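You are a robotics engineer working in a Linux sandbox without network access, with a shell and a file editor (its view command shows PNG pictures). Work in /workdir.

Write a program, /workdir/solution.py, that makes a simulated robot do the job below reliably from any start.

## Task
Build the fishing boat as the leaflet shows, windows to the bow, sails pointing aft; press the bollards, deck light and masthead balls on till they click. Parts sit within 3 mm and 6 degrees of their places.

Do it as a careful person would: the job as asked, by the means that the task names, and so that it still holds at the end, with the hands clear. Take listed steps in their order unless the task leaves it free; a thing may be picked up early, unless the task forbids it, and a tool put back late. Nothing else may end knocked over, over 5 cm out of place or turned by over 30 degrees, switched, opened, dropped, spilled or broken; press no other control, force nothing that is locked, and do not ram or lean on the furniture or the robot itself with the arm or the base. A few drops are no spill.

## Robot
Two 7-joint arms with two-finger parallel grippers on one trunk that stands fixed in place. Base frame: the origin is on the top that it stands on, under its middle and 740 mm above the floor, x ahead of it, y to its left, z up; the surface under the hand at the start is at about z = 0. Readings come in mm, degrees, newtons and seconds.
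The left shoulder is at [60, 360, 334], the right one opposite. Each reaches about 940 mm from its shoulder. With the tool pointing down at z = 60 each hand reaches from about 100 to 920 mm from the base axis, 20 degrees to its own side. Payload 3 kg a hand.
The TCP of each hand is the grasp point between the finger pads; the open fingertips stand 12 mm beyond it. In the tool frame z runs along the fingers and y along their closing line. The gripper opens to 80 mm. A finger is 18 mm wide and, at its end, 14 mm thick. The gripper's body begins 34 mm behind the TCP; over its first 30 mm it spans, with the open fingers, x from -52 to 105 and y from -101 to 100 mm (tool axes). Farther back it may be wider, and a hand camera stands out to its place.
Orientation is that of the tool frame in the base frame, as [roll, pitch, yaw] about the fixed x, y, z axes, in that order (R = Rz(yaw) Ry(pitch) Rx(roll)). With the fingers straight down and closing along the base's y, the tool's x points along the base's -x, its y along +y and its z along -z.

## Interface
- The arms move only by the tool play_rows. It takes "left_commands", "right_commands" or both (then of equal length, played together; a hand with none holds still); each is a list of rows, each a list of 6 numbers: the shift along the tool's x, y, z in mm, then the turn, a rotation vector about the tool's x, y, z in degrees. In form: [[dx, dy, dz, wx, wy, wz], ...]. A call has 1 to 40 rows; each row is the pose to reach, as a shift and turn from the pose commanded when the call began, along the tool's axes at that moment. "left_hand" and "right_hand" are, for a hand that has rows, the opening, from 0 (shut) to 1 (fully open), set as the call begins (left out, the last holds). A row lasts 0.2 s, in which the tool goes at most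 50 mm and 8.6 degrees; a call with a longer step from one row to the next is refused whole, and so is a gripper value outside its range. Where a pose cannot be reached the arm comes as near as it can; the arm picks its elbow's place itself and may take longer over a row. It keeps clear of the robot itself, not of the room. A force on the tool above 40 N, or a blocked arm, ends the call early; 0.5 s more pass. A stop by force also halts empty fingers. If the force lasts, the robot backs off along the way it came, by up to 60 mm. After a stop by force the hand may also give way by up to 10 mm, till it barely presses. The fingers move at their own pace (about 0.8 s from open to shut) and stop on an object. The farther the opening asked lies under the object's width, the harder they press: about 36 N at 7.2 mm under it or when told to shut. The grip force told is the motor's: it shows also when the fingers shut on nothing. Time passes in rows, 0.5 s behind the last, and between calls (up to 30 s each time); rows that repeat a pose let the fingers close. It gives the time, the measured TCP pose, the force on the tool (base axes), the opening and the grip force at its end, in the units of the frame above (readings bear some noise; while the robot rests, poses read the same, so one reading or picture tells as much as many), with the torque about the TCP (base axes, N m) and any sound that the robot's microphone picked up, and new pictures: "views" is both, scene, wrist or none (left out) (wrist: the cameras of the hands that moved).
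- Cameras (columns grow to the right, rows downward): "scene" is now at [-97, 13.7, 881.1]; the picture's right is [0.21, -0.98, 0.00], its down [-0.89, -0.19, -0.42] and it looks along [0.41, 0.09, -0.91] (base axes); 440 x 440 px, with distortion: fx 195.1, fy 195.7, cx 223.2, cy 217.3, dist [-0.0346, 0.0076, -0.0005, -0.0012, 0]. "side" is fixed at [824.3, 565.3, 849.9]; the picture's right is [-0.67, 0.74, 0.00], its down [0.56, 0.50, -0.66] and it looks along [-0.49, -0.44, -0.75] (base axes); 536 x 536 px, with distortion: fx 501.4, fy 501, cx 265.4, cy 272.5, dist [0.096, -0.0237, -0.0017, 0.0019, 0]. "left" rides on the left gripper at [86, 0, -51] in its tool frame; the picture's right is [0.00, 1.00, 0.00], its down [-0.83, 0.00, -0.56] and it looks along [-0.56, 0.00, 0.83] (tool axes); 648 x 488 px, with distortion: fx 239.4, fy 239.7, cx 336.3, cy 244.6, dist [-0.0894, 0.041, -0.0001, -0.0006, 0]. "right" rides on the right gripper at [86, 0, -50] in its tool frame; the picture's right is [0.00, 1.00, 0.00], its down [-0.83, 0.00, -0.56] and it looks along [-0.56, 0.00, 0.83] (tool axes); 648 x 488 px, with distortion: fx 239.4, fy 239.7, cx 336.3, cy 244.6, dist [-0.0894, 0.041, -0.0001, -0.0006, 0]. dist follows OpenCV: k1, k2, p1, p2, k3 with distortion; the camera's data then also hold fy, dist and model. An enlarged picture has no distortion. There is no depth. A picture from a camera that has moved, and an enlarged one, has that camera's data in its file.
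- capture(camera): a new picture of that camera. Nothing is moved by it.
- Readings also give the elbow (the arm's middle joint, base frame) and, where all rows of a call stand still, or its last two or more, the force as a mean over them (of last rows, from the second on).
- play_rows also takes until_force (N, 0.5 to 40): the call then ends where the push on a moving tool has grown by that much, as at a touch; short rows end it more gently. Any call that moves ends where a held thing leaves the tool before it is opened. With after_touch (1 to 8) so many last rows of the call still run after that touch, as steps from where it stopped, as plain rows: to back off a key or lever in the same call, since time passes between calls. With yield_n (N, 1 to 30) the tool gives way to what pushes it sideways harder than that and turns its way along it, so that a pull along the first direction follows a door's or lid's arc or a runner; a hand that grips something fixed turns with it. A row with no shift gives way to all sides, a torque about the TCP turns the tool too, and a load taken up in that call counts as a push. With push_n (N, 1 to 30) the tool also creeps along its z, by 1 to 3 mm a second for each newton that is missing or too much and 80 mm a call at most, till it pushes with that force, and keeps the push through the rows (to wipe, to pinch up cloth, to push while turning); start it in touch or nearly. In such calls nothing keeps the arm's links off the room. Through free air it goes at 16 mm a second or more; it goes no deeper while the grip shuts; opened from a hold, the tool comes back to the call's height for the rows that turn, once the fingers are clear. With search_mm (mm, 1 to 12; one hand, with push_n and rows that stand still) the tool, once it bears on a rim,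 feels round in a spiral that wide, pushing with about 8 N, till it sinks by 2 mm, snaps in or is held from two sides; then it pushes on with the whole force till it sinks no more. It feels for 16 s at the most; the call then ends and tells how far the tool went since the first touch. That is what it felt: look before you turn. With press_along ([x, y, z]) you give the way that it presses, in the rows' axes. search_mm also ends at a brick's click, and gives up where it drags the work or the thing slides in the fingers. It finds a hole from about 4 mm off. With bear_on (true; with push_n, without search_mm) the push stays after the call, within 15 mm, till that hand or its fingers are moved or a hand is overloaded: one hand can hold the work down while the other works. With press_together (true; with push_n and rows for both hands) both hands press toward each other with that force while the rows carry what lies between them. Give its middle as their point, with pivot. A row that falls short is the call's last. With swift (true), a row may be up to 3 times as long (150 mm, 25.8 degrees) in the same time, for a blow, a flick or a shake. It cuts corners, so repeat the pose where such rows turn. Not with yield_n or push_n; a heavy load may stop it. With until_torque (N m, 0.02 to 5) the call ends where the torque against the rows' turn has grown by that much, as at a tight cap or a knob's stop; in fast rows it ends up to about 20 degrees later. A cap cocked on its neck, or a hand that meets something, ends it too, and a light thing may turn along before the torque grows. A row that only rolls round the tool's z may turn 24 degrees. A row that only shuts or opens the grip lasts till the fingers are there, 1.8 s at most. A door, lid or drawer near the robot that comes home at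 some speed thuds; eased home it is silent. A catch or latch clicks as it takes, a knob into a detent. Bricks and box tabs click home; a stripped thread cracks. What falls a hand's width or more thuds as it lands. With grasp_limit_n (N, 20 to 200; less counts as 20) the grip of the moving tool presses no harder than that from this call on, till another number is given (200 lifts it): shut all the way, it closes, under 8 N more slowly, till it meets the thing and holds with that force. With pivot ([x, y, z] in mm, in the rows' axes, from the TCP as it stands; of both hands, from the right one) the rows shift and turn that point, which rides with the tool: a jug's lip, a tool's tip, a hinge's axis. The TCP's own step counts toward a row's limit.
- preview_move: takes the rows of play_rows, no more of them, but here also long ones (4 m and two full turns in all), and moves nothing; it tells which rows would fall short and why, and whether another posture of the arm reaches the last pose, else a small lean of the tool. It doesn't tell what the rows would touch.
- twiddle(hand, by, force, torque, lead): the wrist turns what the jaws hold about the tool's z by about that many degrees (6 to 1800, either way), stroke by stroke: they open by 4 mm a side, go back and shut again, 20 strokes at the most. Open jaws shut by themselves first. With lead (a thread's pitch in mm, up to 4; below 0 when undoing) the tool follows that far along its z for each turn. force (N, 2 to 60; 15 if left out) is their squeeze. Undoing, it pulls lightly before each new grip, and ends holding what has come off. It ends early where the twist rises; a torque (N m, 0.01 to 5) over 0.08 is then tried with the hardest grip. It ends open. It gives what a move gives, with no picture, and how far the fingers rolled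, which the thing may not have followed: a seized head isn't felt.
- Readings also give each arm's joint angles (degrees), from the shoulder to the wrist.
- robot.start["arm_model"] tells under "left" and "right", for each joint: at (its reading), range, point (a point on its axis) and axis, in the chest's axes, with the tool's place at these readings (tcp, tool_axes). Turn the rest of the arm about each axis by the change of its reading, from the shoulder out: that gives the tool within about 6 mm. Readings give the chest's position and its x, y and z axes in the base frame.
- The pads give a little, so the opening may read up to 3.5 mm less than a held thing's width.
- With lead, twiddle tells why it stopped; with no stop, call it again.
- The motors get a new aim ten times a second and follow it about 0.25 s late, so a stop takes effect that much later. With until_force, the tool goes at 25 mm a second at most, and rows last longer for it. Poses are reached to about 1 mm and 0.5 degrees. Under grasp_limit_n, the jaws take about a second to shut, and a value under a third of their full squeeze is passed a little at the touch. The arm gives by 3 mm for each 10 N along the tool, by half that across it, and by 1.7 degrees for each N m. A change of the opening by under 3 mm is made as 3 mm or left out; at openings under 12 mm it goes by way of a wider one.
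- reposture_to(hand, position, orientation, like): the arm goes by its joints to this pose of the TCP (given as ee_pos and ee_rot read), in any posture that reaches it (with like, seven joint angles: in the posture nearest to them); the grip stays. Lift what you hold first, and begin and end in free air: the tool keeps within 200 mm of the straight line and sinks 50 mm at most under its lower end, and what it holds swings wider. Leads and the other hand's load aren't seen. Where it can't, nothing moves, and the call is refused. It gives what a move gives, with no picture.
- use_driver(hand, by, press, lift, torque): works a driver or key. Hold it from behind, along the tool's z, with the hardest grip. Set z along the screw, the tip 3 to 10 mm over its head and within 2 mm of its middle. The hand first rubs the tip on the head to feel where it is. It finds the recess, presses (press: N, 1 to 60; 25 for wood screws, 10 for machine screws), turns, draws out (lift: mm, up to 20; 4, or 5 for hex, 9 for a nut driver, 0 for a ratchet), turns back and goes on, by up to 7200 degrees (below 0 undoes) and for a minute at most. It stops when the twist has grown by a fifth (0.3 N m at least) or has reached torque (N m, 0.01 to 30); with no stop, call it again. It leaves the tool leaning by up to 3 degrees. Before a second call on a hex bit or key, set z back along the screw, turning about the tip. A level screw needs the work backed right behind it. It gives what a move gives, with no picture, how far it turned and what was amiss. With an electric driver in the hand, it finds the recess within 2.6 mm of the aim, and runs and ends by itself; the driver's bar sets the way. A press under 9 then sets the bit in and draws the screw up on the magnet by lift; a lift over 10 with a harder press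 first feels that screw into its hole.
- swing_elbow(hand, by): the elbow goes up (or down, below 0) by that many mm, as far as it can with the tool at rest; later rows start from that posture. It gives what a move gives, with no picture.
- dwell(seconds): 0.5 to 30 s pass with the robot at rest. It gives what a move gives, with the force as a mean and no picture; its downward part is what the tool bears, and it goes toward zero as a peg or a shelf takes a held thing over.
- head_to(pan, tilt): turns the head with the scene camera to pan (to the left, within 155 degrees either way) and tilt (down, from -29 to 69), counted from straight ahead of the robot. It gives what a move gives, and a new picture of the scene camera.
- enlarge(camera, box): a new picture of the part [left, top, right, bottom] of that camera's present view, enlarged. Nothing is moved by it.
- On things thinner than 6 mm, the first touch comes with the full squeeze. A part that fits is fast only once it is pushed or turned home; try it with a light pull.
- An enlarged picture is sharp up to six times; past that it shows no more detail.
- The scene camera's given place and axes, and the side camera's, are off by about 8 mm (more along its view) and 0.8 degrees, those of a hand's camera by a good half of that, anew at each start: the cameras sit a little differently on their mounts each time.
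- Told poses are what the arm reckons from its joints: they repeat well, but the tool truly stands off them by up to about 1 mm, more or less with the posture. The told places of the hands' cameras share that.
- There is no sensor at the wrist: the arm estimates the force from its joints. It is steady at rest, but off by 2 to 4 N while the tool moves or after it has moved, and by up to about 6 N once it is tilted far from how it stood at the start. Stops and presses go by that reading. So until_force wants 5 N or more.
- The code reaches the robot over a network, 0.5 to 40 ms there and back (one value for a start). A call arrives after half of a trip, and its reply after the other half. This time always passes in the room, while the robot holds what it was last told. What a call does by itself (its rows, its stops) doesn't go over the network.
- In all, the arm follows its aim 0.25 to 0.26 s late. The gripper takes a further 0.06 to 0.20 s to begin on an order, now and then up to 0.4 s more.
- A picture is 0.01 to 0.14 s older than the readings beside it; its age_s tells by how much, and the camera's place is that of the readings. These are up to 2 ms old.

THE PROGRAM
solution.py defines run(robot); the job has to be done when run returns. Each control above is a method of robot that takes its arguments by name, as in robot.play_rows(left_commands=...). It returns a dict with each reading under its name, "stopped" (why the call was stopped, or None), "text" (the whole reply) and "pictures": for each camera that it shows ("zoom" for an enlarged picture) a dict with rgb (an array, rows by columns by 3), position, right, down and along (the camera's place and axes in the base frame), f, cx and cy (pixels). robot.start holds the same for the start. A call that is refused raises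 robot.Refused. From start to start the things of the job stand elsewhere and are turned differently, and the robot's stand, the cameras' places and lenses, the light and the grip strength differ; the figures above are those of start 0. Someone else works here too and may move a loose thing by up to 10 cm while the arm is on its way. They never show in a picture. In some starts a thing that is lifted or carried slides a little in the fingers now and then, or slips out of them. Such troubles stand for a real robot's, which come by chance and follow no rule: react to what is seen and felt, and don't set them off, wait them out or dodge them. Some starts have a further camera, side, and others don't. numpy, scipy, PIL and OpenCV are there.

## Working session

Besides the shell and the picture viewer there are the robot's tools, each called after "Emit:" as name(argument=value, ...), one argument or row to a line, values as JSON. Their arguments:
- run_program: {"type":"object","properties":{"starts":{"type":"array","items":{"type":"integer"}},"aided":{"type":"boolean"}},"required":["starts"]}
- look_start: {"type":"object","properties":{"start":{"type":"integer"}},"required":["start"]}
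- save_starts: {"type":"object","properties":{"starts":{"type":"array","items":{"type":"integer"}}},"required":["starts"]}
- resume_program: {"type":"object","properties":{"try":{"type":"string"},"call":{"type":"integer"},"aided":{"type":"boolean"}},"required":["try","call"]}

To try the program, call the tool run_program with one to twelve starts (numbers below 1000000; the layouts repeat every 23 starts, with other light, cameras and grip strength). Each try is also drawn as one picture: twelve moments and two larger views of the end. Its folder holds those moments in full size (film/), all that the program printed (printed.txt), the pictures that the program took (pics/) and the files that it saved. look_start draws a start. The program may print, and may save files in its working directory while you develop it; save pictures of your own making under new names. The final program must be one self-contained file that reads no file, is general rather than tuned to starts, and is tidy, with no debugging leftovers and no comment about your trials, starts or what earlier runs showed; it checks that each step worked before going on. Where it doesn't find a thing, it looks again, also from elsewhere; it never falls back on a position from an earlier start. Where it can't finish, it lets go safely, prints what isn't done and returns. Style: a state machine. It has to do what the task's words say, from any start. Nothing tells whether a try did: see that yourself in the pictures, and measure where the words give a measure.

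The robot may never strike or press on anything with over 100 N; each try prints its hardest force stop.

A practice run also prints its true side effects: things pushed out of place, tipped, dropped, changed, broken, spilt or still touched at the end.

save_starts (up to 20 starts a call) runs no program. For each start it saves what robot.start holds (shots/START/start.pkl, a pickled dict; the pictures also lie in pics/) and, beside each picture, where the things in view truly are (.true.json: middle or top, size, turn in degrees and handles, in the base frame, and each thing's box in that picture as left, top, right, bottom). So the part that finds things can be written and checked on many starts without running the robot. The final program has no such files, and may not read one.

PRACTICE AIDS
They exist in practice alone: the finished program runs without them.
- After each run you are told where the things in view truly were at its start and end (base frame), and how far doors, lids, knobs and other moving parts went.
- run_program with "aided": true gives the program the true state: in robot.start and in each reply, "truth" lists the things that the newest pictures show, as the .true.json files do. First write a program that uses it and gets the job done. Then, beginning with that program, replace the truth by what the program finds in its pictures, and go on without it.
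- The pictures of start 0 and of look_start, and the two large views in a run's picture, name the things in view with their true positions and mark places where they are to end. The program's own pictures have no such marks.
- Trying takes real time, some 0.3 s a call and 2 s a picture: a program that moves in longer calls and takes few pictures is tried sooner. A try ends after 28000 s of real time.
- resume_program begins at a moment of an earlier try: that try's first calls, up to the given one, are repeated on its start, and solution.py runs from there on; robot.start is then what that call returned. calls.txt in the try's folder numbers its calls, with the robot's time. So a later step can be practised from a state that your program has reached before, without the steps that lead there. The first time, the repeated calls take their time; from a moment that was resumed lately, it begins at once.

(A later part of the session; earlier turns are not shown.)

View /workdir/v/a.png

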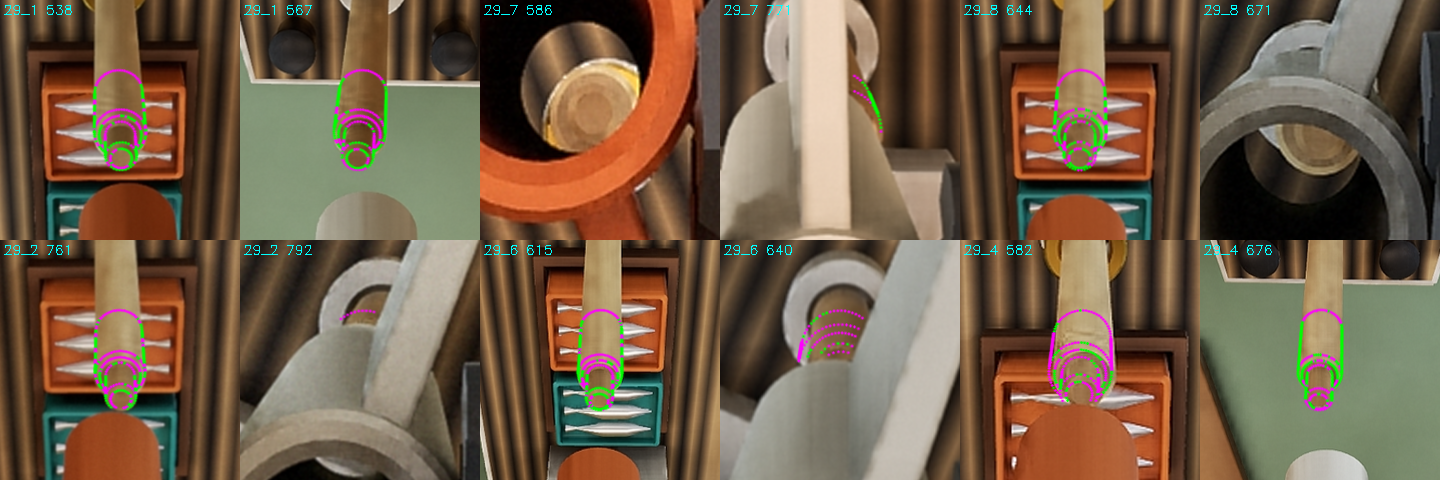

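```bash
cd /workdir && cat > dev/t_hull.py <<'E'
# replay of the hull's estimate over whole runs, for several rules
exec(open('/workdir/dev/ev.py').read())
track=Scout.track
def joint(W,views,pose,spread,widths,about):
    riders=W.riders(W.hull); pivot=frame(carry(pose,about)); pairs=[]; locs=[]
    for v in views:
        for r in riders:
            if r is W.hull or r.kind in(MAST,CABIN_ROOF.kind,WHEELHOUSE,SMOKESTACK,DECKHOUSE,COLLAR) :
                u=copy.copy(v); u.screens=W.screens([r]); pairs.append((u,r.shape)); locs.append(np.eye(4) if r is W.hull else r.local)
    mv=lambda x:pivot@nudge(x)@inverse(pivot)@pose
    x,s=fit(pairs,lambda y:[inverse(u.pose)@mv(y)@l for (u,_),l in zip(pairs,locs)],np.maximum(spread,1e-3),widths); return mv(x)
import copy
def seat0(W,wide,view,step):
    hull,_=refine([wide],HULL.shape,W.hull.pose,(2,2,1,.1,.1,1),(3,2,2),step.seat); return refine([view],HULL.shape,hull,(.3,.3,0,0,0,0),(4,3,2))[0]
def seat1(W,wide,view,step):
    hull,_=refine([wide],HULL.shape,W.hull.pose,(2,2,1,.1,.1,1),(3,2,2),step.seat); return locate(view,HULL.shape,hull)
def seat2(W,wide,view,step):
    P=W.hull.pose; P=frame(P[:3,3]*[1,1,0],yaw_of(P)); sh=grid(span(5,.5),span(5,.5),[0.]); 
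    P=search(wide,HULL.shape,[P],sh,1/(1+.03*np.linalg.norm(sh,axis=1)))
    hull,_=refine([wide,view],HULL.shape,P,(1,1,.5,.1,.1,.5),(4,3,2,2),step.seat); return refine([view],HULL.shape,hull,(.3,.3,0,0,0,0),(4,3,2))[0]
RULES=[seat0,seat1,seat2]; allrows=[]
for run in runs(*A):
    es=looks(run); est=None; rows=[]; ev=[0]*len(RULES)
    for w,e in zip(es,es[1:]):
        if e['state'] in('look_round','calibrate'): est=None; continue
        if est is None: est=[np.array(e['things']['hull'][0])]*len(RULES)
        wide='wide' in e['caller']; ms='measure_seat' in e['caller']
        if not(wide or ms): continue
        if ms: wv=last
        b,h,v=stage(e); W=b.world; last=v
        for k,rule in enumerate(RULES):
            W.hull.put(est[k]); W.hull.evidence=ev[k]
            if wide: track(b.scout,v,W.hull)
            else: wv.screens=v.screens=W.screens([W.hull]); W.hull.put(rule(W,wv,v,b.todo[0]))
            est[k]=W.hull.pose; ev[k]=W.hull.evidence
        if ms:
            n=es[es.index(e)+1] if False else next(x for x in es if x['call']>e['call']); s=b.todo[0]
            t=next((t for t in truth_at(run,e['call']) if t['name']=='boat hull'),None)
            rows.append((e['call'],s.name,t and np.array(t['centre'][:2]),[P for P in [np.array(n['things']['hull'][0]),*est]],s.seat))
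    # reference: the median estimate while the true centre stays the same
    for c,name,t,Ps,seat in rows:
        same=[r for r in rows if t is None or r[2] is None or np.abs(r[2]-t).max()<1.5]
        ref=np.median([carry(P,seat)[:2] for r in same for P in r[3][1:]],0)
        d=[np.linalg.norm(carry(P,seat)[:2]-ref) for P in Ps]; allrows.append(d)
        if max(d[1:])>1.5: _print(run,c,name,t,np.round(d,1))
_print(len(allrows),np.round(np.mean(allrows,0),2).tolist(),(np.array(allrows)>1.5).sum(0).tolist())
E
(timeout 570 python3 dev/t_hull.py 29_2 29_7 29_8 > /tmp/o1 2>&1 &) ; timeout 570 python3 dev/t_hull.py 29_1 29_6 29_4 29_9 29_11 29_21 > /tmp/o2 2>&1; sleep 5; cat /tmp/o1 /tmp/o2 | tail -50
```

```text
29_1 202 deckhouse [330.  69.] [0.5 0.5 0.5 2.3]
29_1 227 smokestack [330.  69.] [0.1 0.1 0.1 1.9]
29_1 538 orange sail [330.  69.] [1.5 1.5 1.5 0.8]
29_1 567 white sail [330.  69.] [2.4 2.4 0.1 0.1]
29_1 591 fore masthead ball [330.  69.] [1.6 1.7 0.8 0.9]
29_1 619 aft masthead ball [330.  69.] [2.8 2.8 0.  1.4]
29_6 273 deckhouse [287.  90.] [0.3 0.3 0.3 3. ]
29_6 533 fore mast [287.  90.] [1.5 1.5 1.5 2.4]
29_6 558 aft mast [287.  90.] [0.7 0.7 0.7 2.9]
29_6 590 mast collar [287.  90.] [0.5 0.6 0.8 2.4]
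29_6 615 orange sail [287.  90.] [0.2 0.2 0.2 2.1]
29_6 640 white sail [287.  90.] [1.7 1.7 1.1 2.5]
29_6 665 fore masthead ball [287.  90.] [0.5 0.4 0.6 2.4]
29_6 700 aft masthead ball [287.  90.] [0.6 0.6 0.6 1.5]
29_4 597 orange sail [223.  17.] [2.8 0.2 0.1 1.6]
29_9 218 deckhouse [272.  96.] [0.6 0.6 0.6 3.4]
29_9 241 smokestack [272.  96.] [0.4 0.4 0.4 3.4]
29_9 605 fore masthead ball [272.  96.] [3.1 2.9 0.6 0.3]
29_11 467 mast collar [258.  48.] [1.  1.  0.6 2.3]
29_11 496 orange sail [258.  48.] [0.3 0.3 0.2 2.4]
29_11 554 fore masthead ball [258.  48.] [4.  4.  0.4 2.3]
29_11 609 aft masthead ball [258.  48.] [4.1 4.1 0.5 3.6]
29_21 608 fore masthead ball [285. -11.] [3.1 2.3 1.3 1.6]
29_21 651 aft masthead ball [285. -11.] [0.9 2.8 0.4 0.4]
129 [0.7, 0.59, 0.43, 0.69] [15, 10, 1, 18]
```

```bash
sleep 100; cat /tmp/o1 | awk 'NR<=14 || /^[0-9]+ \[/' | tail -30; wc -l /tmp/o1; tail -1 /tmp/o1
```

```text
29_2 69 winch drum [282.  99.] [3.3 3.3 0.2 3.2]
29_2 86 winch drum [282.  99.] [3.3 3.3 0.2 3.3]
29_2 99 winch drum [282.  99.] [3.2 3.2 0.2 3.2]
29_2 112 winch drum [282.  99.] [3.3 3.3 0.3 0.7]
29_2 125 winch drum [282.  99.] [3.3 3.3 0.2 0.3]
29_2 138 winch drum [282.  99.] [3.3 3.3 0.1 0.2]
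29_2 155 winch drum [282.  99.] [3.2 3.2 0.2 0.2]
29_2 168 winch drum [282.  99.] [3.4 3.4 0.4 0.2]
29_2 183 winch drum [282.  99.] [3.1 3.1 0.1 0.1]
29_2 198 winch drum [282.  99.] [3.2 3.2 0.1 0.1]
29_2 211 winch drum [282.  99.] [2.9 2.9 0.5 0.4]
29_2 224 winch drum [282.  99.] [3.2 3.2 0.1 0.1]
29_2 236 winch drum [282.  99.] [3.2 3.2 0.2 0.2]
29_2 248 winch drum [282.  99.] [3.1 3.1 0.2 0.2]
96 [1.88, 1.31, 0.64, 1.31] [44, 29, 6, 32]
49 /tmp/o1
96 [1.88, 1.31, 0.64, 1.31] [44, 29, 6, 32]
```

```bash
cd /workdir; awk '{n=split($0,a,/[][]/); split(a[4],b," "); if (b[3]>1.2) print}' /tmp/o1; grep -E "track: hull|calibrate:" runs/029_start2/log.txt | head -14 | cut -c1-100
```

```text
29_2 552 deck light [282.  99.] [1.5 1.2 1.6 1.5]
29_2 645 fore mast [282.  99.] [1.2 1.3 1.5 1.5]
29_2 667 aft mast [282.  99.] [1.5 1.8 1.5 1.5]
29_2 761 orange sail [282.  99.] [0.6 0.7 3.  2.6]
29_2 792 white sail [282.  99.] [1.6 1.6 1.3 2.4]
29_7 248 smokestack [285.  39.] [1.1 1.1 1.7 1.4]
29_7 275 wheelhouse [285.  39.] [1.3 1.3 1.7 1.6]
29_8 644 orange sail [274.  70.] [1.  1.  1.3 2.4]
29_8 671 white sail [274.  70.] [2.7 2.7 1.3 2.1]
96 [1.88, 1.31, 0.64, 1.31] [44, 29, 6, 32]
[15]   calibrate: right (281.23 99.62 -0.00 | yaw -87.8 lean 0.0) corr [0.61, -1.13, -8.91] [0.07, -
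[16]   track: hull True (281.23 99.62 -0.00 | yaw -87.8 lean 0.0) 0.1s
[36]   calibrate: left (281.49 100.44 -0.00 | yaw -87.7 lean 0.0) corr [5.38, -2.09, 3.19] [-0.13, 0
[37]   track: hull True (281.23 99.62 -0.00 | yaw -87.8 lean 0.0) 0.1s
[42]   track: hull True (281.23 99.62 -0.00 | yaw -87.8 lean 0.0) 0.1s
[50]   track: hull True (279.19 96.17 -0.00 | yaw -87.0 lean 0.0) 0.1s
[58]   track: hull True (279.19 96.17 -0.00 | yaw -87.0 lean 0.0) 0.1s
[68]   track: hull True (284.70 98.47 -0.00 | yaw -87.4 lean 0.0) 0.1s
[85]   track: hull True (284.56 98.70 -0.21 | yaw -87.5 lean 0.0) 0.1s
[98]   track: hull True (284.60 98.79 -0.36 | yaw -87.5 lean 0.0) 0.1s
[111]   track: hull True (284.65 98.95 -0.41 | yaw -87.5 lean 0.0) 0.1s
[124]   track: hull True (284.64 99.01 -0.56 | yaw -87.5 lean 0.0) 0.1s
[137]   track: hull True (284.81 99.07 -0.63 | yaw -87.5 lean 0.0) 0.1s
[154]   track: hull True (284.62 98.96 -0.79 | yaw -87.5 lean 0.0) 0.1s
```

```bash
cd /workdir && sed -n 76,151p src/b_shapes.py; python3 - <<'E'
import sys; sys.path.insert(0,'dev'); from ed import *
sub('src/b_shapes.py',"        self.solids = [*solids, *plain]\n","        self.pieces, self.solids = (solids, marks, plain), [*solids, *plain]\n")
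s=open('dev/t_hull.py').read()
s=s.replace("RULES=[seat0,seat1,seat2]","""def joined(placed): return Shape(*([carry(pose,piece) for shape,pose in placed for piece in shape.pieces[k]] for k in range(3)))
@functools.cache
def boat(steps): return joined([(HULL.shape,np.eye(4)),*((s.kind.shape,frame(s.seat)) for s in steps)])
def prep(W,wide,view,step):
    steps=tuple(s for s in STEPS[:STEPS.index(step)] if s.kind not in(ORANGE_SAIL,WHITE_SAIL,BALL))
    wide.screens=view.screens=W.screens([W.hull,*(W.parts[s] for s in steps)]); return boat(steps)
def seat3(W,wide,view,step):
    hull,_=refine([wide],HULL.shape,W.hull.pose,(2,2,1,.1,.1,1),(3,2,2),step.seat); sc=view.screens
    S=prep(W,wide,view,step); sh=grid(span(5,.5),span(5,.5),[0.]); P=search(view,S,[hull],sh,1/(1+.05*np.linalg.norm(sh,axis=1))); wide.screens=view.screens=sc
    return refine([view],HULL.shape,P,(.3,.3,0,0,0,0),(4,3,2))[0]
def seat4(W,wide,view,step):
    S=prep(W,wide,view,step); hull,_=refine([wide],S,W.hull.pose,(2,2,1,.1,.1,1),(3,2,2),step.seat); return locate(view,S,hull)
RULES=[seat1,seat3,seat4]""").replace("if max(d[1:])>1.5","if max(d[1:])>1.4")
open('dev/t_hull.py','w').write(s)
E
(timeout 575 python3 dev/t_hull.py 29_2 29_7 29_8 29_3 > /tmp/o1 2>&1 &) ; timeout 570 python3 dev/t_hull.py 29_1 29_6 29_4 29_9 29_11 29_21 > /tmp/o2 2>&1; cat /tmp/o2 | tail -30
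```

```text
    def outline(self, eye):
        """Indices of the edge points that are a rim or a crease from this eye (in the shape's axes)."""
        rays = eye - self.points
        a, b = np.sum(rays * self.face_a, 1), np.sum(rays * self.face_b, 1)
        return np.flatnonzero((a * b < 0) | (self.crease & (a >= 0) & (b >= 0)))

    def hides(self, eye, points, margin=-0.15):
        """Which points lie behind or inside the shape, grown by the margin."""
        hidden = np.zeros(len(points), bool)
        rays = eye - points
        directions = unit(rays)
        for normals, offsets, middle, radius in self.planes:
            along = directions @ (eye - middle)
            near = np.flatnonzero((np.sum((eye - middle) ** 2) - along ** 2 < (radius + abs(margin)) ** 2) & ~hidden)
            if len(near):
                rate = rays[near] @ normals.T
                rate[np.abs(rate) < 1e-9] = 1e-9
                reach = (offsets + margin - points[near] @ normals.T) / rate
                enters = np.where(rate < 0, reach, 0).max(1).clip(0)
                hidden[near] = enters < np.where(rate > 0, reach, 1).min(1)
        return hidden

    def surface(self, spacing):
        """Points about that far apart on all faces."""
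        found = []
        for rings in self.solids:
            ends = [np.tile(ring.mean(0), (1, len(ring), 1)) for ring in rings[[0, -1]]]
            stack = np.concatenate([ends[0], rings, ends[1]])
            for a, b in itertools.pairwise(stack):
                strips = np.linspace(a, b, 2 + int(np.linalg.norm(a - b, axis=1).max() / spacing))
                ahead = np.roll(strips, -1, 1)
                found.append(np.linspace(strips, ahead, 2 + int(np.abs(strips - ahead).max() / spacing)).reshape(-1, 3))
        found = np.concatenate(found)
        return found[np.unique(np.round(found / (0.7 * spacing)), axis=0, return_index=True)[1]]

    def _field(self):
        """The distance to the surface, in cells, on a grid round the shape."""
        points = (self.surface(0.8 * self.grain) - self.low + FIELD_MARGIN) / self.grain
        owner = np.full(np.ceil((self.high - self.low + 2 * FIELD_MARGIN) / self.grain).astype(int) + 1, -1, np.int32)
        owner[tuple(points.round().astype(int).T)] = np.arange(len(points))
        owner = owner[tuple(ndimage.distance_transform_edt(owner < 0, return_distances=False, return_indices=True))]
        nodes = np.indices(owner.shape, sparse=True)
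        return np.sqrt(sum((nodes[k] - points[owner, k]) ** 2 for k in range(3))).astype(np.float32)

    def distance(self, points):
        """From each point to the surface; beyond the grid, somewhat less."""
        inside = np.clip(points, self.low - FIELD_MARGIN, self.high + FIELD_MARGIN)
        cells = (inside - self.low + FIELD_MARGIN) / self.grain
        within = self.grain * ndimage.map_coordinates(self._field, cells.T, order=1, mode="nearest")
        beyond = np.abs(points - inside)
        return np.sqrt(within ** 2 + np.sum(beyond * (beyond + 2 * FIELD_MARGIN), 1))


@dataclass
class Beads:
    """Spheres that stand in for an arm where it hides things."""

    centres: np.ndarray
    radii: np.ndarray

    def hides(self, eye, points, margin=0.0):
        to, radii = self.centres - eye, self.radii + 2 + margin
        outside = np.linalg.norm(to, axis=1) > radii
        to, radii = to[outside], radii[outside]
        along = np.clip(unit(points - eye) @ to.T, 0, np.linalg.norm(points - eye, axis=1)[:, None])
        return np.any(np.sum(to ** 2, 1) - along ** 2 < radii ** 2, 1)


def screened(eye, points, screens, margin=0.0):
    """Which points the screens, given as (shape, pose), hide from the eye."""
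    hidden = np.zeros(len(points), bool)
    for shape, pose in screens:
        into = inverse(pose)
        hidden[~hidden] = shape.hides(carry(into, eye), carry(into, points[~hidden]), margin)
    return hidden
29_1 538 orange sail [330.  69.] [1.5 1.5 0.9 1. ]
29_6 533 fore mast [287.  90.] [1.5 1.4 1.9 1.5]
29_6 590 mast collar [287.  90.] [0.5 0.7 0.6 1.4]
29_6 700 aft masthead ball [287.  90.] [0.6 0.5 2.4 2.6]
129 [0.7, 0.42, 0.44, 0.44] [15, 1, 2, 2]
```

```bash
sleep 30; cat /tmp/o1
```

```text
29_2 552 deck light [282.  99.] [1.5 1.6 1.6 1.5]
29_2 645 fore mast [282.  99.] [1.3 1.6 1.5 1.4]
29_2 667 aft mast [282.  99.] [1.9 1.9 1.9 1.9]
29_2 680 aft mast [282.  99.] [1.7 1.7 1.7 1.8]
29_2 761 orange sail [282.  99.] [0.6 2.9 1.8 1.7]
29_2 792 white sail [282.  99.] [2.1 1.6 1.2 1.3]
29_2 820 fore masthead ball [282.  99.] [0.4 1.3 1.4 1.4]
29_2 847 aft masthead ball [282.  99.] [0.6 1.4 1.6 1.6]
29_7 106 port bollard [285.  39.] [1.8 1.9 1.9 1.9]
29_7 248 smokestack [285.  39.] [1.  1.7 1.7 1.3]
29_7 275 wheelhouse [285.  39.] [1.3 1.7 1.7 1.3]
29_8 619 mast collar [274.  70.] [1.  1.5 1.2 1.1]
29_8 644 orange sail [274.  70.] [1.3 1.5 1.3 0.6]
29_8 671 white sail [274.  70.] [2.8 1.4 0.6 0.6]
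29_8 758 fore masthead ball [274.  70.] [1.  0.9 1.7 1.2]
108 [1.81, 0.64, 0.62, 0.6] [47, 9, 10, 5]
```

```bash
cd /workdir && python3 - <<'E'
import sys; sys.path.insert(0,'dev'); from ed import *
sub('src/b_shapes.py',"        self.pieces, self.solids = (solids, marks, plain), [*solids, *plain]\n","        self.solids = [*solids, *plain]\n")
f='src/i_scout.py'
between(f,"def locate(view, shape, pose):","def ringed","")
between(f,"        world.hull.put(locate(view, HULL.shape, hull))","    def measure_fitted","""        shifts = grid(span(5, 0.5), span(5, 0.5), [0.0])
        hull = search(view, HULL.shape, [hull], shifts, 1 / (1 + 0.05 * np.linalg.norm(shifts, axis=1)))
        world.hull.put(refine([view], HULL.shape, hull, (0.3, 0.3, 0, 0, 0, 0), (4, 3, 2))[0])
        if step.on:
            carrier = world.parts[step.on]
            carrier.local = frame(step.on.seat, yaw_of(carrier.local))
            if step.kind is BALL:
                self.measure_lean(view, step.on)
            wide.screens = view.screens = world.screens([carrier])
            spread = (0.5, 0.5, 0.3, 0.1, 0.1, 2) if carrier.kind.period else (0.2, 0.2, 0.1, 0.7, 0.7, 0)
            carrier.put(refine([wide, view], carrier.shape, carrier.pose, spread, (10, 7, 5, 3, 2, 2))[0], world.hull)
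        return world.seat(step)

    def measure_lean(self, view, mast):
        \"\"\"Finds how far its sail's weight has pulled a mast aft, in the play of the socket.\"\"\"
        world, sail = self.world, next(step for step in STEPS if step.on is mast and step.racked)
        bottom = sail.seat[2] - mast.seat[2]
        shape = rigged_mast_shape(bottom, bottom + sail.kind.shape.high[2])
        view.screens = world.screens([world.parts[mast], world.parts[sail]])
        leans = grid(span(2.25, 0.75), span(2.25, 0.75), [0.0])
        poses = [world.hull.pose @ frame(mast.seat, rotation=spin(lean - [0, RAKE, 0])) for lean in leans]
        pose = search(view, shape, poses, grid(span(0.8, 0.4), span(0.8, 0.4), [0.0]),
                      1 / (1 + 0.04 * np.linalg.norm(leans, axis=1, keepdims=True)))
        pose, _ = refine([view], shape, pose, (0.3, 0.3, 0.1, 0.5, 0.5, 0), (5, 3, 2))
        world.parts[mast].put(pose, world.hull)
        world.parts[sail].put(pose @ frame(bottom * UP, yaw_of(world.parts[sail].local)), world.hull)

""")
sub(f,"""            turns_ = [part.pose @ frame(yaw=yaw) for yaw in span(24 if part.kind.period else 0, 3)]
            pose = search(view, part.shape, turns_, grid(span(4, 0.5), span(4, 0.5), [0.0]))
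""","""            yaws = span(24 if part.kind.period else 0, 3)
            pose = search(view, part.shape, [part.pose @ frame(yaw=yaw) for yaw in yaws],
                          grid(span(4, 0.5), span(4, 0.5), [0.0]), 1 / (1 + 0.01 * np.sqrt(np.abs(yaws))[:, None]))
""")
sub(f,"""        odds = 1 / (1 + 0.04 * np.hypot(np.hypot(slides[:, 0] / size, 0.5 * slides[:, 2]), lever * swings[:, None] / size))
        poses = [pads @ frame(rotation=spin([0, swing, 0])) @ inverse(pads) @ before for swing in swings]
        spread = (0.4 * size, 0.5, 0.4, 0.5 * size, size, (0.01, 2, 0.5)[len(part.kind.widths) if part.kind.period else 0])
""","""        twists = span(15 * part.kind.swivels, 1.5)
        turns = np.r_[lever * swings / size, 0.3 * twists]
        odds = 1 / (1 + 0.04 * np.hypot(np.hypot(slides[:, 0] / size, 0.5 * slides[:, 2]), turns[:, None]))
        poses = [*(pads @ frame(rotation=spin([0, swing, 0])) @ inverse(pads) @ before for swing in swings),
                 *(before @ frame(yaw=twist) for twist in twists)]
        spread = (0.4 * size, 0.5, 0.4, 0.5 * size, size, 2 if part.kind.swivels else 0.5 if part.kind.period else 0.01)
""")
sub('src/d_kit.py',"""    def flipped(self, pose):""","""    @property
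    def swivels(self):
        \"\"\"Whether it can turn on its peg and in the fingers, although it matters how it is turned.\"\"\"
        return self.period > 0 and len(self.widths) == 1

    def flipped(self, pose):""")
f='src/j_builder.py'
sub(f,"""        \"\"\"Measures the seat from above. A ball would hide its masthead, so the hand draws back from that.\"\"\"
        hand = self.hand
        if self.step.kind is BALL:
            hand.glide(hand.pose @ frame(18 * CAMERA_MOUNT[:3, 1]), 10, until_force=10)
""","""        \"\"\"Measures the seat from above. The hand draws back from a masthead, which the held part would hide.\"\"\"
        hand = self.hand
        if self.step.on in (FORE_MAST, AFT_MAST):
            hand.glide(shifted(hand.pose, 25 * np.cross(hand.pose[:3, 1], UP)), 10, until_force=10)
""")
sub(f,"""            if gap(hand.pose, shifted(self.seated_tool(self.height()), feeler)) < 0.7:
""","""            aimed = shifted(self.seated_tool(self.height()), feeler)
            if gap(hand.pose, aimed) < 0.7 and angle(hand.pose, aimed) < 1.5:
""")
sub(f,"""        unsure = step.kind.tokens and facing(views, step.kind, part.pose) < 0.3
        if unsure or not sighting.credible or (self.faults() > TOLERANCES).any():""","""        unsure = step.kind.swivels or (step.kind.tokens and facing(views, step.kind, part.pose) < 0.3)
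        if unsure or not sighting.credible or (self.faults() > TOLERANCES).any():""")
E
grep -h "measure_fitted" runs/029_*/log.txt | sed 's/.*\] \[//; s/\].*//' | awk -F, '{v=$3<0?-$3:$3; if (v>90) v=180-v; if (v>2) print v}' | sort -n | tr '\n' ' '; grep -B3 -h "measure_fitted" runs/029_*/log.txt | grep -E "== check|measure_fitted" | paste - - | awk '{print}' | grep -E "fish|deckhouse|wheel|roof" | sed 's/.*check //; s/t=.*\] \[/ /; s/\].*//' | awk -F, '{v=$3<0?-$3:$3; if (v>90) v=180-v; if (v>1.8) print $0}' | head -20
```

```text
 2.7 3.2  6.0  6.2 18.6 27.3 30 42.1  53.9 
```

```bash
cd /workdir && cat src/g_plan.py
```

```text
# ---------------------------------------------------------------- choosing hand, grip and postures

APPROACH = 75.0         # a hand comes straight down on a part from this high, and goes up again
HOVER = 25.0            # a held part waits this high over its peg
HAND_ROOM = 8.0         # what a hand likes to have round it among things
LEEWAY = 2.5            # how much of its margin it gives up where there is no other way
PICK_PLAY, RELEASE_PLAY = 12.0, 7.0     # how much wider than the part the fingers open
PAD_MIDDLE = frame([0, 0, 4])
TILTS = (0, 15, -15, 28, -28, 40, -40, 50, -50, 62, -62, 75, 90)
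ROUGH_LEAN = 0.35       # in a cramped place, a tilted hand comes down aslant
# A way to take a part: the tool's pose in the base frame, in the part's axes, and there once the fingers have shut.
PICK = np.dtype([("cost", float), ("tool", float, (4, 4)), ("stance", float, (4, 4)), ("grip", float, (4, 4)),
                 ("width", float), ("opening", float), ("lean", float), ("sound", bool)])


@dataclass
class Reach:
    """A tool pose that an arm can take, with the posture from which it comes straight down to it."""

    arm: Arm
    cost: float
    index: int
    pose: np.ndarray
    posture: np.ndarray


@dataclass
class Targets:
    """Poses in which a part may be let go, with their costs and the heights of the ways down to them."""

    poses: np.ndarray
    costs: np.ndarray
    heights: np.ndarray
    aside: bool = False     # they are on the table, not on the boat

    def raised(self, by):
        return Targets(raised(self.poses, by), self.costs, self.heights, self.aside)


@dataclass
class Transfer:
    """How to take a part from where it is to a target."""

    part: Thing
    targets: Targets
    cost: float
    hold: np.void           # a PICK
    pick: Reach
    place: Reach
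    idle: np.ndarray        # the other arm's posture meanwhile


def likenesses(kind):
    """The turns that leave a part looking the same."""
    return np.array([frame(yaw=yaw) for yaw in np.arange(0, 360, kind.period or 15)])


def aligned(kind, pose, like):
    """The pose, turned about its own z as near to `like` as leaves the part looking the same."""
    turn = inverse(pose) @ like
    yaw = math.degrees(math.atan2(turn[1, 0] - turn[0, 1], turn[0, 0] + turn[1, 1]))
    return pose @ frame(yaw=kind.period * round(yaw / kind.period) if kind.period else yaw)



def slant(poses):
    """How far from straight down the fingers point."""
    return np.degrees(np.arccos(np.clip(-poses[..., 2, 2], -1, 1)))


def awkwardness(arm, q):
    tight = np.maximum(25 - np.minimum(q - arm.low, arm.high - q), 0)
    return (np.sum(tight ** 2, -1) / 200 + np.maximum(60 - q[..., 3], 0) / 6
            + np.abs(q[..., 2]) / 45 + np.abs(q[..., 4]) / 70 + 3 * (np.abs(q[..., 4]) > 90))


def pad_overlaps(grips, reach, heights):
    """Along how many mm of a side's height the pads bear within `reach` of its middle; the grips are in its axes."""
    overlaps = []
    for inwards in (-3, 0, 3) if reach else (0,):
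        along = np.clip(grips[:, 0, 3:] + inwards, -reach, reach)
        points = np.stack(np.broadcast_arrays(along, 0, np.arange(*heights, 0.5)), -1) - grips[:, None, :3, 3]
        x, _, z = np.moveaxis(points @ grips[:, :3, :3], -1, 0)
        overlaps.append(0.5 * np.sum((np.abs(x) < 8) & (z > -4.5) & (z < 10.5), 1))
    return np.max(overlaps, 0)


def level_sides(part):
    """The sides across which the fingers can close level: (the part's like pose, side, the tool's yaw)."""
    found = {}
    for turn, side, flip in itertools.product(likenesses(part.kind), part.kind.sides, (0, 180)):
        x, y, z = (part.pose @ turn @ side[0])[:3, 1]
        yaw = math.degrees(math.atan2(-x, y)) + flip
        if abs(z) < 0.1:
            found.setdefault(round(yaw / 5) % 72, (part.pose @ turn, side, yaw))
    return list(found.values())


def picks(kind, like, side, yaw, options, rough=False):
    """The picks by one side of a part, raised where the hand would meet what the part rests on.

    options: rows of (tilt, height, offset, roll, skew, shift). With the last three, the fingers push the part into
    line as they shut. A rough pick may pinch a round part a little off its middle.
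    """
    axes, width, length, heights = side
    tilt, height, offset, roll, skew, shift = options.T
    none = np.zeros(len(options))
    aims = nudges(np.c_[carry(like @ axes, np.c_[offset, none, height]), none, none, none + yaw])
    leaning = frame(rotation=FINGERS_DOWN) @ nudges(np.outer(tilt, np.eye(6)[4])) @ inverse(PAD_MIDDLE)
    askew = nudges(np.outer(skew, np.eye(6)[5])) @ nudges(np.c_[none, shift, none, roll, none, none])
    opening = width + PICK_PLAY + 2 * np.abs(shift) + np.hypot(roll, skew) * (0.15 + width / 200)
    found = np.zeros(len(options), PICK)
    found["width"], found["opening"] = width, np.minimum(opening, 80)
    bottoms = hand_centres(aims @ askew @ leaning, found["opening"])[..., 2] - HAND["radius"] - HAND["room"]
    aims = raised(aims, np.maximum(carry(like, kind.shape.corners)[:, 2].min() + 0.6 - bottoms.min(1), 0))
    found["tool"] = aims @ askew @ leaning
    found["stance"], found["grip"] = inverse(like) @ found["tool"], inverse(like) @ aims @ leaning
    higher_pad = raised(aims, (width / 2 + np.abs(shift)) * np.abs(np.radians(roll))) @ leaning
    overlap, pinch = (pad_overlaps(inverse(like @ axes) @ higher_pad, max(length / 2 - 2, reach), heights)
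                      for reach in (0, 0.15 * width * rough))
    flaw = np.maximum(4.5 - np.maximum(overlap, pinch), 0) + np.maximum(opening - 84, 0)
    found["sound"], found["lean"] = flaw == 0, ROUGH_LEAN * rough
    found["cost"] = (np.abs(tilt) / 7 + np.abs(height - np.clip(kind.holds[0], *heights)) / 7 + (0.3 if length else 1.5) * (axes[1, 1] < 1)
                     + np.abs(offset) / (3 + length / 6) + np.maximum(9 - overlap, 0) / 1.5 + 10 * flaw
                     + np.hypot(roll, skew) / 6 + np.abs(shift) / 6)
    return found


def crowding(room, enough=HAND_ROOM):
    """What a lack of room costs."""
    return 0.4 * (enough - room) + 4 * np.maximum(-room, 0)


class Planner:
    """Finds reaches and transfers that keep clear of the world."""

    def __init__(self, world):
        self.world = world

    def rests(self, arm):
        """Postures with the hand drawn up out of the way, the best first."""
        q = np.array([(turn, lean, 0, 105, 0, 75 - lean, -45) for turn in (0, -40, 25, -80, 50)
                      for lean in (-45, -25, -5)], float)
        bulk = arm.bulk[arm.bulk["link"] > 1]
        return q[self.world.room(arm.centres(q, bulk), bulk) > TRAVEL_ROOM - 1]

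    def idles(self, arm):
        """A few such postures for the other arm."""
        return self.rests(self.world.other(arm))[::3]

    def parking(self, arm, idle):
        """What it costs to bring the other arm into the posture `idle`."""
        return np.abs(idle - self.world.postures[self.world.other(arm)]).max() / 100

    def hand_room(self, poses, heights, openings, skip=(), enough=HAND_ROOM, lean=0.0):
        """The least room that a hand has as it comes down to each tool pose; it may end right over something."""
        heights, openings = (np.broadcast_to(value, len(poses)) for value in (heights, openings))
        room = np.full(len(poses), enough)
        for share in np.linspace(0, 1, 1 + math.ceil(heights.max(initial=0) / 15)):
            alive = np.flatnonzero(room > -LEEWAY)
            centres = hand_centres(raised(poses[alive], share * heights[alive], lean), openings[alive])
            found = self.world.room(centres, HAND, skip, enough)
            room[alive] = np.where((found < 0) | (share > 0) | (heights[alive] == 0), np.minimum(room[alive], found), enough)
        return room

    def hand_costs(self, poses, heights, openings, skip=(), enough=HAND_ROOM):
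        """For each tool pose, what the hand's lack of room costs; infinite if it can't come down to it."""
        room = self.hand_room(poses, heights, openings, skip, enough)
        return np.where(room >= 0, crowding(room, enough), np.inf)

    def reach(self, arm, poses, costs, heights, skip=(), idle=None, near=None, limit=np.inf, lean=0.0):
        """The cheapest of the tool poses to which the arm can come straight down from those heights."""
        heights = np.broadcast_to(heights, len(poses))
        usable = np.flatnonzero(costs < limit)
        index, q = arm.postures(poses[usable])
        index = usable[index]
        near = self.world.postures[arm] if near is None else near
        cost = costs[index] + awkwardness(arm, q) + np.abs(q - near).max(1) / 120
        order = np.flatnonzero((cost < limit) & (arm.slack(q) > 5))
        order = order[np.argsort(cost[order])]
        order = np.r_[order[:24], order[24::1 + len(order) // 600]]
        for some in np.split(order, range(24, len(order), 150)) if len(order) else ():
            at, room = q[some], self.world.arm_room(arm, q[some], arm.bulk, skip, idle)
            for share in np.linspace(0, 1, 1 + math.ceil(heights.max() / 30))[1:]:
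                some, at, room = some[room > -LEEWAY], at[room > -LEEWAY], room[room > -LEEWAY]
                if len(some):
                    ahead = arm.follow(at, raised(poses[index[some]], share * heights[index[some]], lean))
                    smooth = (np.abs(ahead - at).max(1) < 16) & (arm.slack(ahead) > 4)
                    at = np.where(smooth[:, None], ahead, at)
                    room = np.minimum(room, np.where(smooth, self.world.arm_room(arm, at, arm.bulk, skip, idle), -99))
            total = np.where((room > -LEEWAY) & self.world.untried(arm, at, 20),
                             cost[some] + 0.4 * crowding(room, TRAVEL_ROOM), np.inf)
            if np.isfinite(total).any():
                best = total.argmin()
                return Reach(arm, total[best], index[some[best]], poses[index[some[best]]], at[best])
        return None

    def viewpoint(self, arm, point, distance, slants=(10, 25, 40), skip=(), side=None, idle=None):
        """A reach from which the hand's camera has the point in free view; `side` is the way to look from."""
        sight = CAMERA_MOUNT[:3, 3] + distance * CAMERA_MOUNT[:3, :3] @ unit([0, -0.1, 1])
        options = grid(np.array(slants, float), np.arange(0.0, 360, 20))
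        poses = np.array([tool_pose(point, yaw, 28 - angle) @ frame(-sight) for angle, yaw in options])
        eyes = (poses @ CAMERA_MOUNT)[:, :3, 3]
        costs = np.abs(options[:, 0] - slants[0]) / 15 + 2.5 * self.hand_costs(poses, 0, 80, enough=TRAVEL_ROOM)
        if side is not None:
            costs += 4 * (1 - unit((eyes - point)[:, :2]) @ unit(side))
        screens = self.world.screens(skip)
        costs += [10 * screened(eye, np.array([point], float), screens, 6)[0] for eye in eyes]
        return self.reach(arm, poses, costs, 0, idle=idle)

    def prod(self, arm, part, idle):
        """A reach that puts the shut fingertips on top of a part."""
        top = carry(part.pose, part.shape.high * UP) + 3 * UP
        options = grid([0.0, 10.0, -10.0], np.arange(0.0, 360, 15))
        poses = np.array([tool_pose(top, yaw, tilt) @ frame([0, 0, -FINGERTIP]) for tilt, yaw in options])
        costs = np.abs(options[:, 0]) / 4 + self.hand_costs(poses, APPROACH, 0, [part])
        return self.reach(arm, poses, costs, APPROACH, [part], idle)

    def seats(self, step):
        """The targets on the boat for a step."""
        turns_ = likenesses(step.kind)
        early = np.repeat(np.array(step.early, float), len(turns_))
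        poses = np.tile(self.world.hull.pose @ frame(step.seat) @ turns_, (len(step.early), 1, 1))
        return Targets(raised(poses, early), early / 12, np.maximum(step.slide + HOVER - early, 50))

    def free_spots(self, part, bare):
        """The targets on the table, out of the bare points, that leave the most room to take the part again."""
        world = self.world
        bare = bare[world.on_table(bare, 90) & (bare[:, 0] > 120)]
        away = np.linalg.norm(bare[:, :2] - part.pose[:2, 3], axis=1)
        low = world.clearance(bare + 10 * UP, part.shape.radius + 50, [part]) - part.shape.radius
        worth = low + 0.5 * world.clearance(bare + 100 * UP, 150, [part]) - away / 30
        for arm in world.arms:
            worth -= np.maximum(np.abs(np.linalg.norm((bare - arm.shoulder)[:, :2], axis=1) - 500) - 200, 0) / 8
        worth[(low < 12) | (away < 30)] = -np.inf
        rests = [rest @ turn for rest, _ in part.kind.rests if lean_of(rest) < 135
                 for turn in (np.eye(4), frame(yaw=180))[:1 + (lean_of(rest) > 45 and part.kind.period < 360)]]
        poses, costs, most = [], [], worth.max(initial=-np.inf)
        while np.isfinite(worth).any() and len(costs) < 5 * 12 * len(rests):
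            spot = bare[worth.argmax()]
            for rest, yaw in itertools.product(rests, range(0, 360, 30)):
                poses.append(frame(spot, yaw) @ rest)
                costs.append((most - worth.max()) / 5 + lean_of(rest) / 8)
            worth[np.linalg.norm(bare - spot, axis=1) < 110] = -np.inf
        return Targets(np.reshape(poses, (-1, 4, 4)), np.array(costs), np.full(len(costs), APPROACH), aside=True)

    def placing(self, arm, part, hold, targets, idle=None, near=None, limit=np.inf):
        """The best reach that puts the held part on one of the targets."""
        poses = targets.poses @ hold["grip"]
        costs = np.where((slant(poses) > 95) | (np.abs(poses[:, 2, 1]) > 0.3), np.inf, targets.costs)
        some = costs < limit
        costs[some] += self.hand_costs(poses[some], targets.heights[some], hold["width"] + RELEASE_PLAY, [part])
        some = costs < limit
        costs[some] += np.where(self.hand_room(poses[some], 0, hold["width"], [part]) < -0.5, np.inf, 0)
        return self.reach(arm, poses, costs, targets.heights, [part], idle, near, limit)

    def lift(self, part):
        """How far a part has to be lifted to come free."""
        fitted = [step for step, own in self.world.parts.items() if own is part and part.parent is self.world.hull]
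        return max([APPROACH, *(step.slide + HOVER for step in fitted)])

    def square_picks(self, part):
        """The picks that hold a part squarely, in groups of one grip."""
        found = np.concatenate([
            picks(part.kind, like, side, yaw, grid(TILTS, part.kind.holds, span(0.3 * side[2] - 4, 8), [0], [0], [0]))
            for like, side, yaw in level_sides(part)] or [np.zeros(0, PICK)])
        found = found[found["sound"]]
        found["cost"] += self.hand_costs(found["tool"], self.lift(part), found["opening"])
        found = found[np.isfinite(found["cost"])]
        grips = np.unique(found["grip"].round(1) + 0.0, axis=0, return_inverse=True)[1].ravel()
        return [found[grips == k] for k in np.unique(grips)]

    def rough_picks(self, part):
        """Picks that are good enough to set a part aside, in groups; they are bred from random ones."""
        random, found = np.random.default_rng(0), [np.zeros(0, PICK)]
        sides = level_sides(part)
        for like, side, yaw in sides:
            length, (low, high) = side[2:]
            bounds = np.array([(-36, low - 5, -length / 2 - 9, -16, -42, -28), (66, high + 8, length / 2 + 9, 16, 42, 28)])
            parents = max(12, 200 // len(sides))
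            options = random.uniform(*bounds, (30 * parents, 6))
            options[:, 3:] *= random.random((len(options), 3)) < 0.5
            for scatter in 0.08 * 0.8 ** np.arange(7):
                tried = picks(part.kind, like, side, yaw, options, rough=True)
                room = self.hand_room(tried["tool"], APPROACH, tried["opening"], lean=ROUGH_LEAN)
                tried["cost"] += crowding(room)
                found.append(tried[tried["sound"] & (room > -LEEWAY)])
                options = np.repeat(options[np.argsort(tried["cost"])[:parents]], 10, 0)
                change = random.normal(0, scatter, options.shape) * (random.random(options.shape) < 0.5)
                options = np.clip(options + change * np.ptp(bounds, axis=0), *bounds)
        found = np.concatenate(found)
        found = found[np.argsort(found["cost"])]
        found = found[np.sort(np.unique(np.round(7 * found["tool"][:, :3, :3]) + 0.0, axis=0, return_index=True)[1])]
        return [found[k:k + 30] for k in range(0, len(found), 30)]

    def transfer(self, part, targets, groups=None):
        """The cheapest way to bring the part to one of the targets, or None."""
        best = None
        groups = sorted(self.square_picks(part) if groups is None else groups, key=lambda group: group["cost"].min())
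        rests = {arm: self.idles(arm) for arm in self.world.arms}
        for choice, group, arm in itertools.product(range(4), groups, self.world.arms):
            if choice >= len(rests[arm]) or (choice and best and best.cost < 16):
                continue
            idle = rests[arm][choice]
            base = 2 * choice + self.parking(arm, idle)
            spare = (best.cost if best else np.inf) - base
            if spare < group["cost"].min() + 2:
                continue
            pick = self.reach(arm, group["tool"], group["cost"], self.lift(part), [part], idle, limit=spare - 1,
                              lean=group["lean"][0])
            if pick:
                hold = group[pick.index].copy()
                place = self.placing(arm, part, hold, targets, idle, pick.posture, spare - pick.cost)
                if place and pick.cost + place.cost < spare:
                    best = Transfer(part, targets, base + pick.cost + place.cost, hold, pick, place, idle)
        return best

    def ahead(self, todo, step):
        """The world as it will be when that step's turn has come."""
        hull = self.world.hull
        return self.world.supposing({self.world.parts[earlier]: (hull.pose @ frame(earlier.seat), hull)
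                                     for earlier in todo[:todo.index(step)]})

    def staging(self, todo, step, bare):
        """A transfer that sets a step's part down where it can be taken to its seat when its turn comes."""
        part = self.world.parts[step]
        groups, targets = self.rough_picks(part), self.free_spots(part, bare)
        for _ in range(8):
            transfer = self.transfer(part, targets, groups)
            if transfer is None:
                return None
            rest = targets.poses[transfer.place.index]
            with self.ahead(todo, step), self.world.supposing({part: (rest, None)}):
                if self.transfer(part, self.seats(step)):
                    return transfer
            near = np.linalg.norm(targets.poses[:, :3, 3] - rest[:3, 3], axis=1) < 60
            alike = np.abs(targets.poses[:, :3, :3] - rest[:3, :3])[..., 2 * (not part.kind.period)].max(1) < 0.7
            targets.costs[near] += np.where(alike[near], np.inf, 2)
        return None

    def boxed_in(self, todo, step, bare):
        """Whether a step's part will be out of the hands' reach, or much harder to take, when its turn comes."""
        part = self.world.parts[step]

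        def cost_aside():
            transfer = self.transfer(part, self.free_spots(part, bare), self.rough_picks(part))
            return transfer.cost if transfer else np.inf

        with self.ahead(todo, step):
            if self.transfer(part, self.seats(step)):
                return False
            later = cost_aside()
        return later == np.inf or cost_aside() < later - 3
```

```bash
cd /workdir && sed -i 's/^TOLERANCES = (2.5, 4.0, 5.0) /TOLERANCES = (2.5, 3.5, 5.0) /' src/j_builder.py && python3 build.py dev/tail.py dev/opt.py && cat dev/p2.py && grep -A22 -m1 "== plan" runs/029_start3/log.txt | cut -c1-100; grep -E "transfer:|BLOCKED|== plan" runs/029_start3/log.txt | cut -c1-150 | sed -n '1,8p;22,50p'; ls shots/3/pics
```

```text
import sys; A=sys.argv[1:]; sys.argv=['x']; exec(open('/workdir/dev/replay.py').read().split("if __name__")[0])
import io
LOG=io.StringIO()
class R: n=0
REC=R
def load(n):
    d=json.loads(open(rundir(n)+'/snaps.jsonl').readline())
    b=Builder(Fake(n)); restore(b.world,d); W=b.world
    if int(n.split('_')[0])<13: W.table[:,1]=W.table[:,1]
    for h in b.hands.values(): W.postures[h.arm]=np.array(d['hands'][h.name]['q']); W.openings[h.arm]=80
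    b.scout.bare[:]=True
    return b
def routes(b,T):
    W=b.world; part=T.part
    h=b.hands[T.pick.arm]; o=W.other(h.arm)
    r0=find_route(W,o,T.idle,b.hands[o].spheres()); W.postures[o]=T.idle
    W.openings[h.arm]=T.hold['opening']
    r1=find_route(W,h.arm,T.pick.posture,h.spheres())
    W.postures[h.arm]=T.pick.posture; h.load=part; h.grip=T.hold['grip']; part.parent=None; h.stand(shifted(T.pick.pose,APPROACH*UP)); W.openings[h.arm]=T.hold['width']
    r2=find_route(W,h.arm,T.place.posture,h.spheres(),[part]); h.load=None
    W.postures[h.arm]=T.place.posture
    return ' '.join('NOROUTE' if x is None else str(len(x)) for x in (r0,r1,r2))
def offline(n,only=None):
    b=load(n); W=b.world; tries=0; t00=time.time()
    if only: b.cramped={}
    while b.todo:
        t0=time.time(); T=None
        if not only or only in b.step.name:
            T=b.next_transfer()
            dt=time.time()-t0; t0=time.time()
            msg=routes(b,T)+' %.1fs'%(time.time()-t0) if T else ''
            if VERB or not T or T.targets.aside or 'NOR' in msg or T.cost>19 or dt>25: _print(n,b.step.name[:14].ljust(14),tr(T) if VERB else tr(T).split(' q ')[0],'%.1fs'%dt,msg,flush=True)
        if T and T.targets.aside and tries<6: T.part.put(T.targets.poses[T.place.index]); b.cramped.pop(T.part,None); tries+=1; continue
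        tries=0; W.parts[b.step].put(W.hull.pose@frame(b.step.seat),W.hull); b.todo.pop(0)
    _print(n,'total %.0fs'%(time.time()-t00),flush=True)
VERB=0
if __name__=='__main__':
    only=None
    for a in A:
        if a=='v': VERB=1
        elif a[0].isalpha(): only=a
        else: offline(a,only)
[44] == plan winch drum t=41
      winch drum (277.26 -208.10 0.00 | yaw -0.0 lean 0.0)
      port bollard (396.86 116.02 0.00 | yaw 0.0 lean 0.0)
      starboard bollard (251.37 321.89 -0.00 | yaw 0.0 lean 0.0)
      orange fish load (408.33 68.71 -0.00 | yaw 95.4 lean 0.0)
      teal fish load (428.63 -144.22 0.00 | yaw -3.6 lean 0.0)
      deckhouse (215.68 -317.00 0.00 | yaw 109.1 lean 0.0)
      smokestack (450.23 -249.10 0.00 | yaw 0.0 lean 0.0)
      wheelhouse (455.70 -49.88 -0.00 | yaw 26.1 lean 0.0)
      cabin roof (94.07 -175.17 0.00 | yaw 61.0 lean 0.0)
      deck light (81.17 53.45 8.00 | yaw -91.8 lean 90.0)
      red side lamp (430.06 351.25 -0.00 | yaw 0.0 lean 0.0)
      green side lamp (177.27 401.54 0.00 | yaw 0.0 lean 0.0)
      fore mast (358.52 423.71 12.00 | yaw -68.2 lean 0.0)
      aft mast (302.71 562.94 12.00 | yaw -68.2 lean 0.0)
      mast collar (491.80 254.24 -0.00 | yaw -0.0 lean 0.0)
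      orange sail (293.55 397.66 12.00 | yaw -68.2 lean 0.0)
      white sail (250.76 504.40 12.00 | yaw -68.2 lean 0.0)
      fore masthead ball (436.83 191.46 -0.00 | yaw -0.0 lean 0.0)
      aft masthead ball (461.31 402.50 -0.00 | yaw 0.0 lean 0.0)
      table [ -77.5 -489.3  750.5  700.7] clutter [(array([ 622., -338.,    0.]), array([ 678., -262
[44]   transfer: right cost 7.3 (pick 5.6 place 0.3) w15/27 grip [ 1.  -0.  16.9] tilt 15 slant 15/1
[44]   transfer: right cost 10.5 (pick 7.9 place 1.2) w15/27 grip [-0. -0. 15.] tilt 0 slant 0/0 q [
[44] == plan winch drum t=41
[44]   transfer: right cost 7.3 (pick 5.6 place 0.3) w15/27 grip [ 1.  -0.  16.9] tilt 15 slant 15/15 q [  47.   32.    6.  110.    8.   51. -148.] ->
[44]   transfer: right cost 10.5 (pick 7.9 place 1.2) w15/27 grip [-0. -0. 15.] tilt 0 slant 0/0 q [ 31.  69.  62.  83. -64.  67.  59.] -> [ 55.  28. 
[44]   transfer: left cost 7.9 (pick 5.4 place 2.5) w32/44 grip [ -0.  -17.   25.9] tilt 15 slant 15/15 q [  34.   15.    2.  136.   14.   41. -150.] 
[44]   transfer: left cost 5.7 (pick 1.5 place 4.3) w44/56 grip [-0.  0. 26.] tilt 0 slant 0/0 q [  53.   32.    1.  111.   -1.   38. -129.] -> [ 61. 
[44]   transfer: NONE 0.0s
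[44]   transfer: ASIDE deckhouse left cost 15.3 (pick 13.9 place 1.4) w54/78 grip [47.5  0.  23.4][0, -1, 0, -10, 1, 27] tilt 28 slant 29/28 q [  52. 
[44]   transfer: ASIDE deckhouse left cost 15.1 (pick 13.9 place 1.2) w54/78 grip [47.5  0.  23.4][0, -1, 0, -10, 1, 27] tilt 28 slant 29/28 q [  52. 
[44]   transfer: left cost 16.8 (pick 13.8 place 3.0) w16/28 grip [ 2.8  1.1 74.6] tilt 50 slant 50/50 q [ 19. -17. -31. 167. -49.  74. -19.] -> [100.
[44]   transfer: left cost 4.7 (pick 4.5 place 0.2) w15/27 grip [ 0.  0. 14.] tilt 0 slant 0/0 q [  50.    9.  -24.  153.   12.   19. -134.] -> [  61.
[44]   transfer: left cost 6.0 (pick 4.4 place 1.5) w15/27 grip [ 1.   0.  14.8] tilt 15 slant 15/15 q [  -2.   11.   -4.  145.   -1.   39. -185.] -> 
[44]   transfer: NONE 0.0s
[44]   transfer: left cost 1.8 (pick 1.6 place 0.2) w22/34 grip [-0.  0. 17.] tilt 0 slant 0/0 q [  68.   30.    1.  114.   -1.   35. -185.] -> [  63.
[66] == plan port bollard t=93
[66]   transfer: NONE 0.0s
[66]   transfer: right cost 7.1 (pick 5.6 place 0.3) w15/27 grip [ 1.  -0.  16.9] tilt 15 slant 15/15 q [  47.   32.    6.  110.    8.   51. -148.] ->
[92] == plan starboard bollard t=127
[92]   transfer: NONE 0.0s
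[92]   transfer: right cost 9.2 (pick 7.6 place 1.7) w15/27 grip [-0. -0. 15.] tilt 0 slant 0/0 q [  33.   66.   59.   84.  -60.   65. -198.] -> [ 53.
[148] == plan orange fish load t=185
[148]   transfer: NONE 0.0s
[148]   transfer: right cost 8.3 (pick 5.7 place 2.5) w32/44 grip [ -0.  -17.   25.9] tilt 15 slant 15/15 q [  46.   28.    1.  115.   13.   49. -147.
[169] == plan teal fish load t=210
[169]   transfer: NONE 0.0s
[169]   transfer: right cost 5.9 (pick 1.2 place 4.7) w44/56 grip [-0.  0. 26.] tilt 0 slant 0/0 q [  29.    8.    1.  151.   -1.   21. -146.] -> [   
[191] == plan deckhouse t=236
[191]   transfer: NONE 0.0s
[191]   transfer: NONE 0.0s
[191]   transfer: ASIDE deckhouse left cost 17.5 (pick 14.5 place 1.4) w54/78 grip [47.5  0.  23.4][0, -1, 0, -10, 1, 27] tilt 28 slant 29/28 q [  52.
[191]   transfer: left cost 11.8 (pick 3.8 place 6.5) w54/66 grip [ 0.  0. 29.] tilt 0 slant 0/0 q [ 47.  43.  26.  94. -24.  48.  -7.] -> [ 33. -25. 
[205] BLOCKED the grip missed the part
[206] == plan deckhouse t=267
[206]   transfer: NONE 0.0s
[206]   transfer: NONE 0.0s
[206]   transfer: ASIDE deckhouse left cost 15.1 (pick 13.5 place 1.6) w54/78 grip [47.5 -0.  22.6][0, -1, 0, -11, 1, 26] tilt 29 slant 30/29 q [  53.
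[206]   transfer: left cost 10.4 (pick 3.3 place 7.1) w54/66 grip [ 0.  0. 29.] tilt 0 slant 0/0 q [  47.   43.   26.   94.  -24.   48. -187.] -> [ 33
[210] == plan deckhouse t=275
000_left.json
000_left.png
000_left.true.json
000_right.json
000_right.png
000_right.true.json
000_scene.json
000_scene.png
000_scene.true.json
000_side.json
000_side.png
000_side.true.json
```

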